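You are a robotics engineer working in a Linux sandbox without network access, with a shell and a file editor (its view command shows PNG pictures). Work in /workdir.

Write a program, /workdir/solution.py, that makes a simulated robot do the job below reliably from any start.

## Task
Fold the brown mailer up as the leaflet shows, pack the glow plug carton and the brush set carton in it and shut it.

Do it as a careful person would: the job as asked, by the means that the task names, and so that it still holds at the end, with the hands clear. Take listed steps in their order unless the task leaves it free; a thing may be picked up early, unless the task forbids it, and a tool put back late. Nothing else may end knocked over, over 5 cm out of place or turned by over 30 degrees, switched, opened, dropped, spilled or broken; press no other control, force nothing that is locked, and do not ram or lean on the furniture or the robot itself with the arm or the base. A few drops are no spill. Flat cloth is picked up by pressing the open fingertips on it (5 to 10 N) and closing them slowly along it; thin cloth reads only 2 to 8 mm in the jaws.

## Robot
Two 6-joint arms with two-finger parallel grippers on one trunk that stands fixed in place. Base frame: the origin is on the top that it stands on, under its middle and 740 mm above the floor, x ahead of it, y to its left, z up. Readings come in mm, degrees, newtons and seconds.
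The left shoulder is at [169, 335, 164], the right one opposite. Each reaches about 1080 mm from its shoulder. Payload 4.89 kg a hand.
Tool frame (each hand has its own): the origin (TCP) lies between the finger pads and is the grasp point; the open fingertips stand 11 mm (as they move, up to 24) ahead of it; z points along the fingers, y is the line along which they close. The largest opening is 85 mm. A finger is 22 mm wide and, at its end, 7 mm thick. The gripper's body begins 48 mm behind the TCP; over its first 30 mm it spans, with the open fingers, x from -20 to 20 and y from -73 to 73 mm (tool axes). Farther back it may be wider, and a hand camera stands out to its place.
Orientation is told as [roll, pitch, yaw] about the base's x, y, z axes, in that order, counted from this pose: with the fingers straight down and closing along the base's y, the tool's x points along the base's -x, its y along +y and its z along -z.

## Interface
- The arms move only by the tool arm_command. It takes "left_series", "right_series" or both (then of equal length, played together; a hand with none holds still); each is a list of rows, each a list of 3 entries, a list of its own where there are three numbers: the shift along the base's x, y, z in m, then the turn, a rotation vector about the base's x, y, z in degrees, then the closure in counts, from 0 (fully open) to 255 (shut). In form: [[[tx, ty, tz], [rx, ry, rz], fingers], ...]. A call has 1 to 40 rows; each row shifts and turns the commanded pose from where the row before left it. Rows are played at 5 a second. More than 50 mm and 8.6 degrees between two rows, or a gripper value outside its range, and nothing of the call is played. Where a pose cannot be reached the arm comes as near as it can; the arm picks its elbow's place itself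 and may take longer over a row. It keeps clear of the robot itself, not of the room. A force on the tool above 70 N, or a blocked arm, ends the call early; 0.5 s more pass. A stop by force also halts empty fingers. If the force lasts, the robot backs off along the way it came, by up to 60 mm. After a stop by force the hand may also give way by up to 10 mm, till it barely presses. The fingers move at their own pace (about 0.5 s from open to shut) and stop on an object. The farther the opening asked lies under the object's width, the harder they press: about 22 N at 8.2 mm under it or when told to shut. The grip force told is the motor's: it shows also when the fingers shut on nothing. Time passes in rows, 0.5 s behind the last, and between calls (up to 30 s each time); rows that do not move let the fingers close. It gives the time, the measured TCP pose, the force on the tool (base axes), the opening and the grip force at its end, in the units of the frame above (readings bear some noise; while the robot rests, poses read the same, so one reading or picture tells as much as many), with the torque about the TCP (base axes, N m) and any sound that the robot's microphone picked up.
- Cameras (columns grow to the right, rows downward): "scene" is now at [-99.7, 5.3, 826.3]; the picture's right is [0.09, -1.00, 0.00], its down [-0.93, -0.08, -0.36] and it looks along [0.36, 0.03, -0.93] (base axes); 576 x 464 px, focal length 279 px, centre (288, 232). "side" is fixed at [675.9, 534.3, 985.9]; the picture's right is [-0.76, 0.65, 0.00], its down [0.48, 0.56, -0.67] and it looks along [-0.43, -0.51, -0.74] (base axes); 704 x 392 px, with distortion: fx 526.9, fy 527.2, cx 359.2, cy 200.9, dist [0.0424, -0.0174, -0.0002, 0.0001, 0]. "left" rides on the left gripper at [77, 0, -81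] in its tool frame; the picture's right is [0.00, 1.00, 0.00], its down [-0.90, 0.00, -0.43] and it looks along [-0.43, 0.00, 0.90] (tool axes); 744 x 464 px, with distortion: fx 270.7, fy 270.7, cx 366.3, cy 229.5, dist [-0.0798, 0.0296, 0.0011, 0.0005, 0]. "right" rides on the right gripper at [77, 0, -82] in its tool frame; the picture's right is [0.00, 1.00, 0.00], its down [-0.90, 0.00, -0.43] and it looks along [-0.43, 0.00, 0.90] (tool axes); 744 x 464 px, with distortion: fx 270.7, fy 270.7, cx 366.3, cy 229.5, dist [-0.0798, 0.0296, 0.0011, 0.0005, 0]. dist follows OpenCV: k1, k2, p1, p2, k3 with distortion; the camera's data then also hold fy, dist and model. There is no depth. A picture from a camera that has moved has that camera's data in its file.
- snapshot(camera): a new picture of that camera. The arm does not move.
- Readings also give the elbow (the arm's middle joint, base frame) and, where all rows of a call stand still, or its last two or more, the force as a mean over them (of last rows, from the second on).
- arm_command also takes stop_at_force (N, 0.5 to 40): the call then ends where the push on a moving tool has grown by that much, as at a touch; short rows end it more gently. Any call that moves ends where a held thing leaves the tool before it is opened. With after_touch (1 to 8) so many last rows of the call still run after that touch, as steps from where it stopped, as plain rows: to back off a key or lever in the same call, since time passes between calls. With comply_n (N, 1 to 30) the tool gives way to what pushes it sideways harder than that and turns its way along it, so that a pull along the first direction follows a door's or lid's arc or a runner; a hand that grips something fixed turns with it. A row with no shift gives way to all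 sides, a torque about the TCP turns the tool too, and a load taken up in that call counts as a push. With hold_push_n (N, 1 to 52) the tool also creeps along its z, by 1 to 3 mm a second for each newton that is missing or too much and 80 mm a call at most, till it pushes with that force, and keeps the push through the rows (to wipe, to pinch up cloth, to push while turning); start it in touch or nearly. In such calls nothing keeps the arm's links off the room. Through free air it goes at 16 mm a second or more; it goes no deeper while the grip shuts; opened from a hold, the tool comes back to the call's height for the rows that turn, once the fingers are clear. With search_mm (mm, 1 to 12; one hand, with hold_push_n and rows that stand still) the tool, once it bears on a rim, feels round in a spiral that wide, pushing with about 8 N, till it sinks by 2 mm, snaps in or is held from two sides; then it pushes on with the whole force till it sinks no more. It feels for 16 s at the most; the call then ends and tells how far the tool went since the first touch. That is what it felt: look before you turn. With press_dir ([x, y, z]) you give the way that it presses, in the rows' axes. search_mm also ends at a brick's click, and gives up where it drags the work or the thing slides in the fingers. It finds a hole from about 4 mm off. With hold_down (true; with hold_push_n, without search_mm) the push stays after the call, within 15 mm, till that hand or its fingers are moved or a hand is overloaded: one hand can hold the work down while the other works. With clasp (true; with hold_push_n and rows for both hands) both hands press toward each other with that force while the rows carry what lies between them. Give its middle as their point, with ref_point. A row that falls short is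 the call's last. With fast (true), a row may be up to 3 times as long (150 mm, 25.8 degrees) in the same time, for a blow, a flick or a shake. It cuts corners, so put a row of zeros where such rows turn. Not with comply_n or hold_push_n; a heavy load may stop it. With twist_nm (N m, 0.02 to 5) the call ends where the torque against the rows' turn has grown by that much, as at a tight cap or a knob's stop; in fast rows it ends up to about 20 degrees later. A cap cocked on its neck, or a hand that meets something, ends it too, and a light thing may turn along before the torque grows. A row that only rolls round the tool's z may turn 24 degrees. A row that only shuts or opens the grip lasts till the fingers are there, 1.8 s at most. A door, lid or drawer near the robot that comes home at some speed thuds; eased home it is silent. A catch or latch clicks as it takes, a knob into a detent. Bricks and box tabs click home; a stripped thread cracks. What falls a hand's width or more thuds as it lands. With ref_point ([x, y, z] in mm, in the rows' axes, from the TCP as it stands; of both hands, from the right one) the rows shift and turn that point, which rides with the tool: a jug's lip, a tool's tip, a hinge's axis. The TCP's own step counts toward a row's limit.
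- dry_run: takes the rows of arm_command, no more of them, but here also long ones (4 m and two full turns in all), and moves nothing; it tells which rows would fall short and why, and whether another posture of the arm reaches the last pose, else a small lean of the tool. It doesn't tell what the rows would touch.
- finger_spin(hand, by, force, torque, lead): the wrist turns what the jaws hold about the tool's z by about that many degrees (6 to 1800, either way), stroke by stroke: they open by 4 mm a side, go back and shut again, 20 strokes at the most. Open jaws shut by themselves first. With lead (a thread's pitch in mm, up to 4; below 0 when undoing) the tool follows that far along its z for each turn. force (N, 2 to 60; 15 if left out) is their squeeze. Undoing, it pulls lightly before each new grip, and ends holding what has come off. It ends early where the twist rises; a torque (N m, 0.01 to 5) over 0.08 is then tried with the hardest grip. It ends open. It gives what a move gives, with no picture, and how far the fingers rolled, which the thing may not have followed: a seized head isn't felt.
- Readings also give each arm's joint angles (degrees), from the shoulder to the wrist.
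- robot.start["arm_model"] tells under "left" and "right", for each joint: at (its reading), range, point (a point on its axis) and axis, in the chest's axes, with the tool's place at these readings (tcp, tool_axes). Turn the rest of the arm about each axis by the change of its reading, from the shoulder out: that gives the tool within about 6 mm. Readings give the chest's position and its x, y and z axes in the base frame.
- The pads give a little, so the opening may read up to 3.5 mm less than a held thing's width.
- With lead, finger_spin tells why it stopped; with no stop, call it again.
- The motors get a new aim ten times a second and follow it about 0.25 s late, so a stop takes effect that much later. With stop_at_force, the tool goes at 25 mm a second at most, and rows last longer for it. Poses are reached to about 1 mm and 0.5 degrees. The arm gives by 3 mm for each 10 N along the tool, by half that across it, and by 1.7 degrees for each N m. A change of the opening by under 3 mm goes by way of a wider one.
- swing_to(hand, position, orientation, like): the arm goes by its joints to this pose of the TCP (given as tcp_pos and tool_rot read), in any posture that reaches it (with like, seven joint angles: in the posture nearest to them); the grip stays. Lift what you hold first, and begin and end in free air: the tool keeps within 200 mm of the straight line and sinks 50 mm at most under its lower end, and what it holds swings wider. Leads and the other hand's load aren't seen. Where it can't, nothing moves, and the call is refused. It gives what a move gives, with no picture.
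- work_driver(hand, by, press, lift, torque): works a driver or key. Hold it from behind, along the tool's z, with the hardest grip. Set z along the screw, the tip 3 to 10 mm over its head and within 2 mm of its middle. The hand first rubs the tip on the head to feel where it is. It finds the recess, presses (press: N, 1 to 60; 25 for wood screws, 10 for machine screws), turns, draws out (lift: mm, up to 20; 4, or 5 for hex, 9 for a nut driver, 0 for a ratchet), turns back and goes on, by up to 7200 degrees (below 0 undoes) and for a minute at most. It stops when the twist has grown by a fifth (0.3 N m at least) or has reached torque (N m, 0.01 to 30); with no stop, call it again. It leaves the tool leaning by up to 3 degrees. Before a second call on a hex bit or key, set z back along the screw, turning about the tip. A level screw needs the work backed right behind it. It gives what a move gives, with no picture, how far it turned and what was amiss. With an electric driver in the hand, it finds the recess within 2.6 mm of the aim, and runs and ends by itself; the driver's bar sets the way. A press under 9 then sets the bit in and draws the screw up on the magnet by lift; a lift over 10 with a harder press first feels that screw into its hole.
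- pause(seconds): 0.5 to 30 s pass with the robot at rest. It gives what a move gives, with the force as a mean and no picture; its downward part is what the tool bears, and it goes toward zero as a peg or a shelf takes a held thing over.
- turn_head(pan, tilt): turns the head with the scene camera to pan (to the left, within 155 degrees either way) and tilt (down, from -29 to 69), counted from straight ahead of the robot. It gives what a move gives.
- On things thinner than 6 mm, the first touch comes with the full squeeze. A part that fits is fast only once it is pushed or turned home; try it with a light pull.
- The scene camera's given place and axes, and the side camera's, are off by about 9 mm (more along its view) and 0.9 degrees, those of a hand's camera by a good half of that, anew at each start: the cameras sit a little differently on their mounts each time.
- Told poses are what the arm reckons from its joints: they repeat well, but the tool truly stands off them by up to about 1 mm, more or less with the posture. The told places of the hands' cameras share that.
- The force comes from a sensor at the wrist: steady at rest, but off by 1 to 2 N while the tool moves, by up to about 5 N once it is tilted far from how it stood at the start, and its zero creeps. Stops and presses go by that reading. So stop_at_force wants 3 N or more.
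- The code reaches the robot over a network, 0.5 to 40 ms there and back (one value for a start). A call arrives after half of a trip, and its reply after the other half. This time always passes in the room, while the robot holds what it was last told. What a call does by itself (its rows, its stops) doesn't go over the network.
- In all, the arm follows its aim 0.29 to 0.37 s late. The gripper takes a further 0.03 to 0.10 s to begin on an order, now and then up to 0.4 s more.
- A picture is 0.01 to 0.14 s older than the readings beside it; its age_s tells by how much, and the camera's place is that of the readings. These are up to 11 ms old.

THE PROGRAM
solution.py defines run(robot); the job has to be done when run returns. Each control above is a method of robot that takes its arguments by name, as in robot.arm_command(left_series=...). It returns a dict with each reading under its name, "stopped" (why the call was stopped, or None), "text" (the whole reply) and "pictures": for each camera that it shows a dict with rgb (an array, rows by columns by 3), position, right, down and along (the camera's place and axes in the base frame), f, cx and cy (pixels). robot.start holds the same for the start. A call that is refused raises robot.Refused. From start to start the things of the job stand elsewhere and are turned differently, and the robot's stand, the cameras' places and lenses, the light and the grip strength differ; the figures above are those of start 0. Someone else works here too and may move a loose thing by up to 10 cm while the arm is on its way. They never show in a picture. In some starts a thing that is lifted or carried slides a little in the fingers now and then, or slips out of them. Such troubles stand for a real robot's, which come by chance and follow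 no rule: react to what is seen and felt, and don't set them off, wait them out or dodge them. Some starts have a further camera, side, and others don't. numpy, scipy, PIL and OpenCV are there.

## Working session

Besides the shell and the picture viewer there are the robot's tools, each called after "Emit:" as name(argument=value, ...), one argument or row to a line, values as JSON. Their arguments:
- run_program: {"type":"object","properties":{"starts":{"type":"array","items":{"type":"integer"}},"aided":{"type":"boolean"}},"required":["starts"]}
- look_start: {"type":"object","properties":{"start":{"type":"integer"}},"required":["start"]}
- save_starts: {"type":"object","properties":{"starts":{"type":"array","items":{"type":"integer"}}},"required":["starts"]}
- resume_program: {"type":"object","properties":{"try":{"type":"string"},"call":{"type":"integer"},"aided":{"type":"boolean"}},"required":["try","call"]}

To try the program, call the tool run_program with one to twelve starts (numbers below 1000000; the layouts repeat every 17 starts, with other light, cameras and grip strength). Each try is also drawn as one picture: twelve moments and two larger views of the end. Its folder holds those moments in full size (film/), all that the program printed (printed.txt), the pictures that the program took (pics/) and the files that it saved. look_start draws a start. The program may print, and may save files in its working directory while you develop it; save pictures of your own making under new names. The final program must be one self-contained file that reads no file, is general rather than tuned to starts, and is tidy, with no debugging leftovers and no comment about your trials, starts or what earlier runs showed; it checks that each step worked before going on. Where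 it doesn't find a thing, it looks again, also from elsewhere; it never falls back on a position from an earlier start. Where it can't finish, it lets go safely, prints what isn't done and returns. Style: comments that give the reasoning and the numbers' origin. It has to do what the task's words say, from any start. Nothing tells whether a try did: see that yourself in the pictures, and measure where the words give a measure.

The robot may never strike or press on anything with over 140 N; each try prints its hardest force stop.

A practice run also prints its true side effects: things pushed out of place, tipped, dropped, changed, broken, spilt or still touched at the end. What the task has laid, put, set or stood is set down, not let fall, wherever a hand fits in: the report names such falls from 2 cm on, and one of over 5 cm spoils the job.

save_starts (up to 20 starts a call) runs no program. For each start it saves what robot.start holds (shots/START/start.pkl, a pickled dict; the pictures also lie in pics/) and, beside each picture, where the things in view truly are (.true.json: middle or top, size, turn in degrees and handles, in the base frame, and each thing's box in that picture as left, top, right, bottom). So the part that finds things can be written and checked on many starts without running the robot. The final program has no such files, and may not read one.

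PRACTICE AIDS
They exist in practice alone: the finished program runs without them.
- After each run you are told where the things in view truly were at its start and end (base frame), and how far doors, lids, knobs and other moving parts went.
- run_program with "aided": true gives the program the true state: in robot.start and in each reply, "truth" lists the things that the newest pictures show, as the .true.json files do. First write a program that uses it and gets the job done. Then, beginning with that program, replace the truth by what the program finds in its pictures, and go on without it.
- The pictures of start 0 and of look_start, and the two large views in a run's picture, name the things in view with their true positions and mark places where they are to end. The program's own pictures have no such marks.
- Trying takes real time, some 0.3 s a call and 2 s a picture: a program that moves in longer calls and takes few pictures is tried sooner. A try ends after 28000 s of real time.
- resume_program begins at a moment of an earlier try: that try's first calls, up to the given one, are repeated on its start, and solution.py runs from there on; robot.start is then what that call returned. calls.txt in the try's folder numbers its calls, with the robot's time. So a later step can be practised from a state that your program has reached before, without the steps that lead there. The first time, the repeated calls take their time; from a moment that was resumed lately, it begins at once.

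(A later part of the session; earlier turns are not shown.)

```bash
cd /workdir; ls; ls src dev; diff -r src /tmp/src_094; cmp solution.py /tmp/solution_clean_094.py && echo same; wc solution.py
```

```text
dev
pics
runs
shots
solution.py
src
start0
dev:
__pycache__
build.py
build_log.py
chain.py
clr.py
colours.py
dbg.py
dry.py
fake.py
feas.py
full.py
geo.py
last.sh
lg.py
lib.py
lib_old.py
m.py
maps.py
off.py
pk.py
plan.py
plan_view.py
search.py
tail.sh
track.py
vis.py

src:
a_geom.py
b_arm.py
c_moves.py
d_see.py
e_plan.py
f_job.py
diff -r src/e_plan.py /tmp/src_094/e_plan.py
9d8
< REST_SLACK = 10
116,120d114
<         if needs is back_needs:
<             # The lid stands from then on, and the arms' shoulders must miss it when they go to rest.
<             high = carried(places, self.shape({**folds, **STANDING})[1])
<             for arm in HANDS:
<                 margin = np.minimum(margin, ball_gap(high, posture(arm, rest_pose(arm)).links) + REST_SLACK)
270,271c264,265
<         """From what the robot does not check itself, the room and the card's points: of the arm, and of the
<         hand alone from the card. A carton in the hand, taken as three balls in a row, must also keep off the robot."""
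---
>         """From what the robot does not check itself: the room and the card's points. A carton in the
>         hand, taken as three balls in a row, must also keep off the robot."""
279c273
<         return min(found), ball_gap(card[None], some(links, slice(None), slice(7, None)))[0]
---
>         return min(found)
292,293c286,287
<         def clearances(poses):
<             return np.min([self.clearance(hand, pose, other, card, laden) for pose in poses], 0)
---
>         def clearance(poses):
>             return min(self.clearance(hand, pose, other, card, laden) for pose in poses)
295,302c289,290
<         plans = [(via, height, height) for via, height in itertools.product(vias, heights)]
<         # Near the mast there is no room straight above the work, but there is farther ahead.
<         low = min(start, goal, key=lambda pose: pose.tcp[2])
<         plans += [(low.tcp[:2] + (ahead, 0), 290, height) for height in (200, 130) for ahead in (70, 130)]
<         plans += [(via, height, height) for via, height in itertools.product(vias, (200, 130))]
<         # The housings are modelled some 8 mm too large. The fingers get no such leeway: they would hook the card.
<         least, tight = np.minimum(clearances([start, goal]), (0, 8)) - (0 if laden else 8, 2), []
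<         for via, top, height in plans:
---
>         least, tight = min(0, clearance([start, goal])) - (0 if laden else 8), []
>         for via, height in [*itertools.product(vias, heights), *itertools.product(vias, (200, 130))]:
304c292
<             if via is not None:
---
>             if via:
306,308c294,296
<                 way.insert(1, middle._replace(tcp=vec(*via, max(top, low.tcp[2]))))
<             poses = sampled(hand, way, 20, 15)
<             (clear, hand_clear), own = clearances(poses), self.free_margin(hand, poses[:-1], other)[0]
---
>                 way.insert(1, middle._replace(tcp=vec(*via, max(height, min(start.tcp[2], goal.tcp[2])))))
>             poses = sampled(hand, way, 30, 15)
>             clear, own = clearance(poses), self.free_margin(hand, poses[:-1], other)[0]
311c299
<             elif clear >= least[0] and hand_clear >= least[1]:
---
>             elif clear >= least:
same
  2010  12619 100389 solution.py
```

```bash
cd /workdir; cat src/e_plan.py; cat dev/chain.py
```

```text
# ---------------------------------------------------------------- planning where to work
# The arms' common reach is small, so the mailer is slid to a fit place for each step. A place is
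# rated by its least margin in mm; a joint's degrees count as about what the tool moves for them.

Step = namedtuple('Step', 'needs folds sides', defaults=((1, -1),))
Way = namedtuple('Way', 'margin hand s option')
Grasp = namedtuple('Grasp', 'hand idle cam lean')
HOPELESS, ENOUGH, AMPLE = -15, 8, 25
REST_SLACK = 10
GRID_STEP, GRID_CORNER, GRID_SHAPE = vec(18, 18, 10), vec(0, -252, -180), (22, 29, 36)
NODES = np.indices(GRID_SHAPE).reshape(3, -1).T
PLACES = GRID_CORNER + GRID_STEP * NODES
# A degree's turn moves the blank's rim by about 3 mm.
EFFORT = vec(1, 1, 3)


def mirrored(folds, s):
    return {(name[0], s * name[1]) if isinstance(name, tuple) else name: a for name, a in folds.items()}


def spread_out(points, count):
    """So many of the points, as far apart as may be."""
    chosen = list(points[:1])
    while 0 < len(chosen) < count:
        chosen.append(points[norm(points[:, None] - np.array(chosen)).min(1).argmax()])
    return np.array(chosen).reshape(-1, 3)


def some(links, rows, columns=slice(None)):
    return links[0][rows, columns], links[1][rows, columns], links[2][columns]


def between(one, other, count):
    """Places on the straight way from one to the other, turning the short way round."""
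    change = other - one
    return one + np.linspace(0, 1, count)[:, None] * vec(*change[:2], wrap(change[2]))


def effort(one, other):
    change = other - one
    change[..., 2] = wrap(change[..., 2])
    return norm(change * EFFORT)


def aloofness(spots):
    """How far outside the stretch of table on which the mailer is slid and turned."""
    return abs(spots[..., 1]) - 380


def shoved(f, spot, shift):
    """Where a push at a spot takes the flat blank: friction acts about its centre of area, at a mean 130 mm."""
    place = f.place
    for _ in range(10):
        at, centre = carried(place[None], [spot * vec(1, f.s, 0), (65, 0, 0)])[0]
        spin = np.degrees(np.cross(at - centre, shift / 10)[2] / (130 ** 2 + dot(at - centre, at - centre)))
        place = at + shift / 10 + turn(spin * UP) @ (place * vec(1, 1, 0) - at) + (place[2] + spin) * UP
    return place


class Planner:
    def __init__(self, room):
        self.room, self.shapes, self.barred = room, {}, []

    def choices(self, step):
        """Hand, side and option for a step, without those that were lately tried in vain."""
        ways = [(hand, s, option) for option in OPTIONS[step.needs] for s in step.sides for hand in HANDS]
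        return [way for way in ways if (step.needs, *way) not in self.barred] or ways

    def shape(self, folds):
        """The mailer's points, and a few of those that stand up: what lies flat passes under the robot."""
        key = str(sorted(folds.items(), key=str))
        if key not in self.shapes:
            points = card_points(folds)
            high = points[points[:, 2] > 12]
            self.shapes[key] = points, np.vstack([spread_out(high, 19), high[np.argsort(-high[:, 2])[:5]]])
        return self.shapes[key]

    def room_gap(self, links):
        """For the wrist and the hand: the upper links pass high over everything on the table."""
        first, last, radii = some(housed(links), slice(None), slice(5, None))
        return (np.minimum(lookup(self.room.free, first), lookup(self.room.free, last)) - radii).min(1)

    def arm_margin(self, hand, pose, places=HERE):
        """The joints' limits are 159 (elbow, where the arm meets itself) and 175 (roll)."""
        arm = posture(hand, pose, places)
        margin = np.min([5 * (156 - arm.elbow), 2 * (arm.elbow - 15), 3 * (170 - abs(arm.roll))], 0)
        live = margin > HOPELESS
        tips = carried(places[live], [withdrawn(pose, -tip_length(pose.w)).tcp])[:, 0]
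        margin[live] = np.min([margin[live], self.room_gap(some(arm.links, live)), lookup(self.room.free, tips) - 12,
                               gap(some(arm.links, live, slice(4, None)), MAST, 8),
                               gap(some(arm.links, live, slice(7, None)), some(arm.links, live, slice(3)), 20)], 0)
        return margin, arm.links

    def margins(self, needs, folds, hand, s, option, places):
        f = Frame(0, 0, 0, s)
        hold, work = needs(f, mirrored(folds, s), *option)
        margin = lookup(self.room.inside, carried(places, corners('base'))).min(1) + 5
        if hold is None:
            other = posture(OTHER[hand], rest_pose(OTHER[hand]), 0 * places).links
        else:
            other = posture(OTHER[hand], hold, places).links
            margin = np.minimum(margin, lookup(self.room.inside, carried(places, [hold.tcp])[:, 0]) - 25)
            live = margin > HOPELESS
            margin[live] = np.minimum(margin[live], self.free_margin(OTHER[hand], [hold, withdrawn(hold, 100)], None, places[live]))
        for pose, shape in work:
            live = np.flatnonzero(margin > HOPELESS)
            own, links = self.arm_margin(hand, pose, places[live])
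            margin[live] = np.minimum(margin[live], own)
            links, live = some(links, own > HOPELESS), live[own > HOPELESS]
            if not len(live):
                break
            points, high = (carried(places[live], f.world(p)) for p in self.shape(shape))
            found = [margin[live], gap(links, some(other, live), GUARDS), lookup(self.room.free, points).min(1) + 5]
            robot = MAST, some(housed(links), slice(None), slice(7)), some(housed(other), live, slice(7))
            margin[live] = np.min(found + [ball_gap(high, part) for part in robot], 0)
        if needs is back_needs:
            # The lid stands from then on, and the arms' shoulders must miss it when they go to rest.
            high = carried(places, self.shape({**folds, **STANDING})[1])
            for arm in HANDS:
                margin = np.minimum(margin, ball_gap(high, posture(arm, rest_pose(arm)).links) + REST_SLACK)
        return np.clip(margin, HOPELESS, AMPLE)

    def ways(self, step, f):
        """The ways to do a step with the mailer where it is, best first."""
        return sorted((Way(self.margins(step.needs, step.folds, *way, f.place[None])[0], *way) for way in self.choices(step)),
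                      key=lambda way: -way.margin)

    def best_margins(self, step, places):
        best = np.full(len(places), float(HOPELESS))
        for way in self.choices(step):
            lacking = best < AMPLE
            if lacking.any():
                best[lacking] = np.maximum(best[lacking], self.margins(step.needs, step.folds, *way, places[lacking]))
        return best

    def costs_from(self, place, margin):
        """The cost of sliding from the place to each node of the grid, dear where the margin is small."""
        toll = np.where(margin > HOPELESS / 2, 1 + (np.maximum(0, 12 - margin) / 3) ** 2, np.inf)
        near = np.argsort(effort(place, PLACES))[:8]
        links = [(np.full(8, len(PLACES)), near, (effort(place, PLACES[near]) + 1) * np.minimum(toll[near], 200))]
        for step in np.indices((3, 3, 3)).reshape(3, -1).T - 1:
            if step.any():
                to = np.ravel_multi_index((NODES + step).T, GRID_SHAPE, mode=('clip', 'clip', 'wrap'))
                at = np.flatnonzero(np.isfinite(toll[to]) & ((NODES[to] - NODES)[:, :2] == step[:2]).all(1))
                links.append((at, to[at], norm(step * GRID_STEP * EFFORT) * toll[to[at]]))
        at, to, cost = (np.concatenate(part) for part in zip(*links))
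        costs, before = dijkstra(sparse.csr_matrix((cost, (at, to)), (len(PLACES) + 1,) * 2),
                                 indices=len(PLACES), return_predecessors=True)
        return costs[:-1], before

    def slide(self, handle, step, then, f):
        """How to take hold of the mailer and through which places to slide it for a step; None if
        that gains nothing. Places near the middle, and those that suit the next step too, come first."""
        now = self.ways(step, f)[0].margin
        best, found = now - 22, None
        rated = np.full(len(PLACES), np.nan)
        for grip in [way for way in self.ways(Step(handle, step.folds), f) if way.margin > -3][:5]:
            if best > AMPLE - 10:
                break
            costs, before = self.costs_from(f.place, self.margins(handle, step.folds, *grip[1:], PLACES))
            loss = costs / 100 + np.maximum(0, abs(PLACES[:, 1]) - 110) / 15 + max(0, ENOUGH - grip.margin)
            for batch in np.array_split(np.argsort(loss), 40):
                batch = batch[AMPLE - loss[batch] > best]
                if not len(batch):
                    break
                new = batch[np.isnan(rated[batch])]
                rated[new] = self.best_margins(step, PLACES[new])
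                rated[new[rated[new] < max(3, now + 2)]] = -np.inf
                if then:
                    new = new[rated[new] - loss[new] > best]
                    rated[new] -= np.maximum(0, 15 - self.best_margins(then, PLACES[new])) / 3
                node = batch[np.argmax(rated[batch] - loss[batch])]
                if rated[node] - loss[node] > best:
                    best, path = rated[node] - loss[node], [node]
                    while before[path[0]] < len(PLACES):
                        path.insert(0, before[path[0]])
                    found = grip, [f.place, *PLACES[path]]
        return found and (found[0], self.straightened(handle, step.folds, *found))

    def straightened(self, handle, folds, grip, places):
        """Leave out the places that a straight slide passes just as safely."""
        margin = self.margins(handle, folds, *grip[1:], np.array(places))
        kept = [0]
        while kept[-1] < len(places) - 1:
            i = kept[-1]
            kept.append(next((k for k in range(len(places) - 1, i + 1, -1)
                              if self.margins(handle, folds, *grip[1:], between(places[i], places[k], 25)).min()
                              >= min(12, margin[i:k + 1].min()) - 1), i + 1))
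        return [places[i] for i in kept]

    def pushes(self, f, steps_wanted):
        """The shoves of the flat blank as hand and poses, first those after which one of these steps is best done."""
        pushes = []
        for s, nook, turned, length in itertools.product((1, -1), NOOKS, (-35, 0, 35), (25, 50, 80, 120)):
            g = f.side(s)
            after = shoved(g, vec(*nook[0], 0), length * g.axes @ heading(nook[1] + turned))
            ways = [(hand, push_way(g, nook, nook[1] + turned, length, cam)) for hand in HANDS for cam in (0, 180)]
            reach = [self.free_margin(hand, sampled(hand, way, 25, 15))[0] for hand, way in ways]
            # On its way the blank must come no nearer to anything than it is.
            clear = lookup(self.room.free, carried(between(f.place, after, 6), self.shape({})[0])).min(1)
            if max(reach) > 3 and clear.min() >= min(clear[0] - 3, 10):
                pushes.append((after, length, ways[int(np.argmax(reach))]))
        if not pushes:
            return []
        places, lengths, ways = zip(*pushes)
        # A shove ends some 10 mm and 5 degrees off what is foreseen, so its neighbours count too.
        misses = vec(10, 10, 5) * np.vstack([HERE, np.eye(3), -np.eye(3)])
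        around = (np.array(places)[:, None] + misses).reshape(-1, 3)
        score = np.max([self.best_margins(step, around) for step in steps_wanted], 0)
        return [ways[i] for i in np.argsort(np.array(lengths) / 30 - score.reshape(len(places), -1).mean(1))]

    def free_margin(self, hand, poses, other=None, places=HERE):
        """For these poses, carried to each of the places, with the other hand at the given pose or at rest."""
        other = posture(OTHER[hand], other or rest_pose(OTHER[hand])).links
        margin = np.full(len(places), float(AMPLE))
        for pose in poses:
            live = np.flatnonzero(margin > HOPELESS)
            own, links = self.arm_margin(hand, pose, places[live])
            margin[live] = np.minimum(margin[live], own)
            live = live[own > HOPELESS]
            margin[live] = np.minimum(margin[live], gap(some(links, own > HOPELESS), other, GUARDS))
        return margin

    def grasps(self, carton, places, leans=(0, 15, -15, 30, -30)):
        """For a carton at each of the places, the ways to pick it up and what each is worth."""
        ways, worth = [], []
        for hand, cam, lean in itertools.product(HANDS, (0, 180), leans):
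            grasp = carton_grasp(Frame(0, 0, 0), carton, cam, lean)
            for i, idle in enumerate(idle_poses(OTHER[hand])):
                margin = self.free_margin(hand, [grasp, raised(grasp, 45)], idle, places)
                ways.append(Grasp(hand, idle, cam, lean))
                worth.append(np.where(margin > 0, 10 + np.minimum(margin, 15) - abs(lean) / 6 - i, margin))
        return ways, np.array(worth)

    def parking(self, carton, grasp):
        """A free spot outside the folding's stretch, on the hand's own side if may be; or None."""
        room = self.room
        free = room.mat & (room.inside > 55) & (room.flat > 90)
        spots = PLAN[::4, ::4][free[::4, ::4]]
        spots = spots[(spots[:, 0] > 100) & (aloofness(spots) > 0) & (norm(abs(spots) - vec(60, 420, 0)) > 200)]
        spots = np.vstack([spots + turned * UP for turned in range(0, 360, 20)])
        held = carton_grasp(Frame(0, 0, 0), carton, grasp.cam, grasp.lean)
        upright = carton_grasp(Frame(0, 0, 0), carton, grasp.cam, 0)
        margin = self.free_margin(grasp.hand, [held, raised(held, 45), upright], None, spots)
        roll = abs(posture(grasp.hand, held, spots).roll)
        score = 4 * margin - roll / 5 - norm(spots[:, :2] - vec(300, SIGN[grasp.hand] * 480)) / 6
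        return spots[np.argmax(np.where(margin > 5, score, -np.inf))] if (margin > 5).any() else None

    def nudges(self, carton, place):
        """The shoves that bring a carton from beside an arm's foot to where it can be picked up, best first."""
        f = Frame(*place)
        shoves = list(itertools.product((0, 90, 180, 270), (40, 70, 100)))
        after = np.array([place + length * heading(f.angle + way) for way, length in shoves])
        outward = f.local(f.origin + heading(atand(place[1] - 420 * np.sign(place[1]), place[0] - 60)))[:2]
        found = []
        for (way, length), there, worth in zip(shoves, after, self.grasps(carton, after)[1].max(0)):
            passed = carried(between(place, there, 5), carton_corners(carton))
            clear = lookup(self.room.flat, passed).min(1)
            if clear.min() < min(clear[0] - 3, 10) or lookup(self.room.inside, there) < 45:
                continue
            for hand, cam, lean in itertools.product(HANDS, (90, -90, 0, 180), (0, 20, 35)):
                poses = carton_shove(f, carton, way, length, way + cam, lean * outward)
                for i, idle in enumerate(idle_poses(OTHER[hand])):
                    margin = self.free_margin(hand, poses[:3], idle)[0]
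                    if margin > -8:
                        found.append((worth + min(margin, 10) - length / 20 - i / 2 - 2 * (cam % 180 == 0), hand, idle, poses))
        return [nudge[1:] for nudge in sorted(found, key=lambda nudge: -nudge[0])]

    def clearance(self, hand, pose, other, card, laden):
        """From what the robot does not check itself, the room and the card's points: of the arm, and of the
        hand alone from the card. A carton in the hand, taken as three balls in a row, must also keep off the robot."""
        links = posture(hand, pose).links
        found = [self.room_gap(links)[0], ball_gap(card[None], housed(links))[0]]
        if laden:
            balls = pose.tcp + vec((-40, 0, 15), (0, 0, 15), (40, 0, 15)) @ tool_axes(pose.cam, pose.lean).T
            things = MAST, posture(OTHER[hand], other).links, some(links, slice(None), slice(1))
            found.append(min(lookup(self.room.free, balls).min(), norm(balls[:, None] - card).min(initial=np.inf),
                             *(ball_gap(balls[None], thing)[0] for thing in things)) - 26)
        return min(found), ball_gap(card[None], some(links, slice(None), slice(7, None)))[0]

    def routes(self, hand, start, goal, other, card, heights, laden):
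        """Up, across and down: first the ways with room all round, high ones before low ones. Then those that
        pass close to the robot, which checks that itself, and last those close to anything else."""
        def over(pose, height):
            least, top = min(5, self.free_margin(hand, [pose], other)[0] - 3), 0
            for rise in steps(0, max(0, height - pose.tcp[2]), 40)[1:]:
                if self.free_margin(hand, [raised(pose, rise)], other)[0] < least:
                    break
                top = rise
            return raised(pose, top)

        def clearances(poses):
            return np.min([self.clearance(hand, pose, other, card, laden) for pose in poses], 0)
        vias = None, (330, 0), (400, SIGN[hand] * 280), (220, 0), (480, 0)
        plans = [(via, height, height) for via, height in itertools.product(vias, heights)]
        # Near the mast there is no room straight above the work, but there is farther ahead.
        low = min(start, goal, key=lambda pose: pose.tcp[2])
        plans += [(low.tcp[:2] + (ahead, 0), 290, height) for height in (200, 130) for ahead in (70, 130)]
        plans += [(via, height, height) for via, height in itertools.product(vias, (200, 130))]
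        # The housings are modelled some 8 mm too large. The fingers get no such leeway: they would hook the card.
        least, tight = np.minimum(clearances([start, goal]), (0, 8)) - (0 if laden else 8, 2), []
        for via, top, height in plans:
            way = [over(start, height), over(goal, height)]
            if via is not None:
                middle = blend(*(unwound(hand, pose) for pose in way), 0.5)
                way.insert(1, middle._replace(tcp=vec(*via, max(top, low.tcp[2]))))
            poses = sampled(hand, way, 20, 15)
            (clear, hand_clear), own = clearances(poses), self.free_margin(hand, poses[:-1], other)[0]
            if min(clear, own) >= 5:
                yield [*way, goal]
            elif clear >= least[0] and hand_clear >= least[1]:
                tight.append((4 * min(clear, 5) + np.clip(own, HOPELESS, 5), [*way, goal]))
        yield from (way for _, way in sorted(tight, key=lambda route: -route[0]))
"""plans the whole folding offline for saved starts"""
import sys; sys.path.insert(0,'/workdir/dev')
from off import start,Still,links_of,foot
from dbg import *
import dbg
dbg.print=lambda *a,**k: None
class J(Job):
    def __init__(j,n,dx=0):
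        d,T=start(n); Job.__init__(j,Still(d)); m=T['brown mailer']; j.frame=Frame(*(vec(*m['centre'][:2],m['yaw']+90)+dx))
        views=[View('scene',d['pictures']['scene'],links_of(j.hands))]
        room=Room(views); j.planner=Planner(room)
        room.furnish(views,np.any([j.blank()]+[foot(T[k]) for k in ('glow plug carton','brush set carton') if k in T],0))
        if 'leaflet' in T:
            t=T['leaflet']; L=Frame(*t['centre'][:2],t['yaw']+90); q=L.local(PLAN)
            room.height=np.maximum(room.height,np.where((abs(q[...,0])<97)&(abs(q[...,1])<215),(q[...,0]+97)*1.37,0))
        j.cartons={CARTONS[0]:vec(360,-510,320),CARTONS[1]:vec(360,510,220)}; j.arrange(); j.out=[f'{n}:']
    def look(j): pass
    def slide(j,panel,grip,places):
        h=front_handle_needs if panel=='front' else tuck_handle_needs
        b=min(j.planner.margins(h,j.folds,*grip[1:],between(a,c,20)).min() for a,c in zip(places,places[1:]))
        j.frame=Frame(*places[-1]); j.out.append(f'>{grip.hand[0]}{len(places)-1}({b:.0f})'+','.join(str(int(v)) for v in j.frame.place))
    def prepare(j,step,then=None):
        try: r=Job.prepare(j,step,then)
        finally:
            w=j.planner.ways(step._replace(folds=dict(j.folds)),j.frame)[0]; j.out.append(f'{step.needs.__name__[:-6]}{w.s:+d}{w.hand[0]}={w.margin:.0f}'+'!!!'*int(w.margin<3))
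        return r
    def lift_edge(j,panel,needs,then=None): j.prepare(Step(needs,None),then); j.folds[panel]=38
    def square_front(j,then): j.prepare(Step(front_needs,None),then); j.folds.update({'front':90,('front ear',1):-32,('front ear',-1):-32})
    def square_back(j): j.prepare(Step(back_needs,None),Step(side_needs,STANDING)); j.sweeps['back']+=1; j.folds.update({'front':80,'back':91,'tuck':8,('back ear',1):-34,('back ear',-1):-34})
    def first_edge(j):
        edges=[Step(needs,dict(j.folds)) for needs in (front_edge_needs,tuck_edge_needs)]
        for _ in range(5):
            front,tuck=(j.planner.ways(step,j.frame)[0].margin for step in edges)
            push=max(tuck,front)<ENOUGH and j.planner.pushes(j.frame,edges); push=push and push[0]
            if not push: break
            h,way=push; sp=j.frame.local(way[2].tcp); j.frame=Frame(*shoved(j.frame,sp*vec(1,1,0),way[3].tcp-way[2].tcp)); j.out.append(f'push{h[0]}')
        j.lift_edge(*(('tuck',tuck_edge_needs) if tuck>=min(front,ENOUGH) else ('front',front_edge_needs)))
    def all(j):
        while j.next_wall(): pass
        sides=(1,-1)
        while sides:
            h,f,_=j.prepare(Step(side_needs,None,sides)); sides=tuple(s for s in sides if s!=f.s)
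            j.folds.update({(n,f.s):90 for n in (*EARS,*FLAP,'wing')},front=90)
        j.prepare(Step(open_needs,None),Step(shut_needs,{**j.folds,**OPEN})); j.folds.update(OPEN)
        j.out.append('pack'+'/'.join(f"{max(j.planner.free_margin(h,[p,raised(p,95)])[0] for p in [pack_pose(j.frame,CARTONS[0],c) for c in (90,-90)]):.0f}" for h in HANDS))
        j.prepare(Step(shut_needs,None))
if __name__=='__main__':
    import builtins
    for n in map(int,sys.argv[1:]):
        t=time.time(); j=J(n)
        try: j.all()
        except Trouble as e: j.out.append('FAIL '+str(e))
        builtins.print(' '.join(j.out),f'{time.time()-t:.0f}s',flush=True)
```

```bash
cd /workdir; nproc; (OMP_NUM_THREADS=1 timeout 280 python3 dev/chain.py 3 1 5 9 > /tmp/c1.txt 2>&1 &) ; OMP_NUM_THREADS=1 timeout 280 python3 dev/chain.py 7 2 4 6 8 > /tmp/c2.txt 2>&1; sleep 2; cat /tmp/c1.txt /tmp/c2.txt
```

```text
2
3: tuck_edge-1l=9 >r1(18)162,-144,-60 front_edge-1l=18 >r5(10)180,-108,-160 front+1r=25 >r1(25)252,-162,-180 back+1r=23 >r1(24)162,-108,-130 >l2(2)216,108,20 side-1r=8 >r2(15)108,-126,-40 side+1l=10 open-1r=25 pack25/17 shut-1r=11 215s
1: front_edge+1l=25 front+1r=25 >l1(23)198,-54,70 tuck_edge-1l=25 back+1l=17 >r1(17)270,18,40 side-1r=25 >r1(25)324,-90,-10 side+1l=25 open+1l=25 pack25/25 shut+1l=25 25s
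5: front_edge-1r=25 front+1r=15 >l1(25)198,90,160 tuck_edge+1l=25 >l2(14)216,108,30 back+1l=25 side-1r=19 >l1(25)234,-90,-40 side+1l=25 open-1r=25 pack25/25 shut-1r=25 28s
7: front_edge-1l=9 >l3(4)180,108,160 front-1l=25 tuck_edge+1l=21 >l1(25)252,162,-180 back-1l=23 >l1(24)162,108,130 side-1l=4 >r2(1)126,-126,-40 side+1l=12 open-1r=25 pack25/20 shut-1r=12 158s
2: pushl tuck_edge-1l=25 >l2(10)216,108,30 front_edge-1r=25 front-1r=8 back+1l=25 >l1(19)342,54,-40 side+1l=25 >l1(25)342,180,-20 side-1r=20 open+1l=25 pack25/25 shut-1r=11 46s
4: front_edge+1l=25 front+1r=25 >l1(25)198,-54,70 tuck_edge-1l=25 back+1l=15 >r1(17)270,18,40 side-1r=25 >r1(20)270,-108,-20 side+1l=25 open-1r=25 pack25/25 shut-1r=25 22s
6: front_edge+1r=25 front+1r=25 >l1(25)198,-54,70 tuck_edge-1l=25 back+1l=17 >r1(17)270,18,40 side-1r=25 >r1(25)324,-90,-10 side+1l=25 open+1l=25 pack25/25 shut+1l=25 19s
8: front_edge+1l=12 front+1l=12 >r1(12)198,-72,-60 tuck_edge+1r=25 back-1r=15 >l1(14)216,-90,-40 side+1l=25 >l1(20)270,108,20 side-1r=25 open+1l=25 pack25/25 shut+1l=25 23s
```

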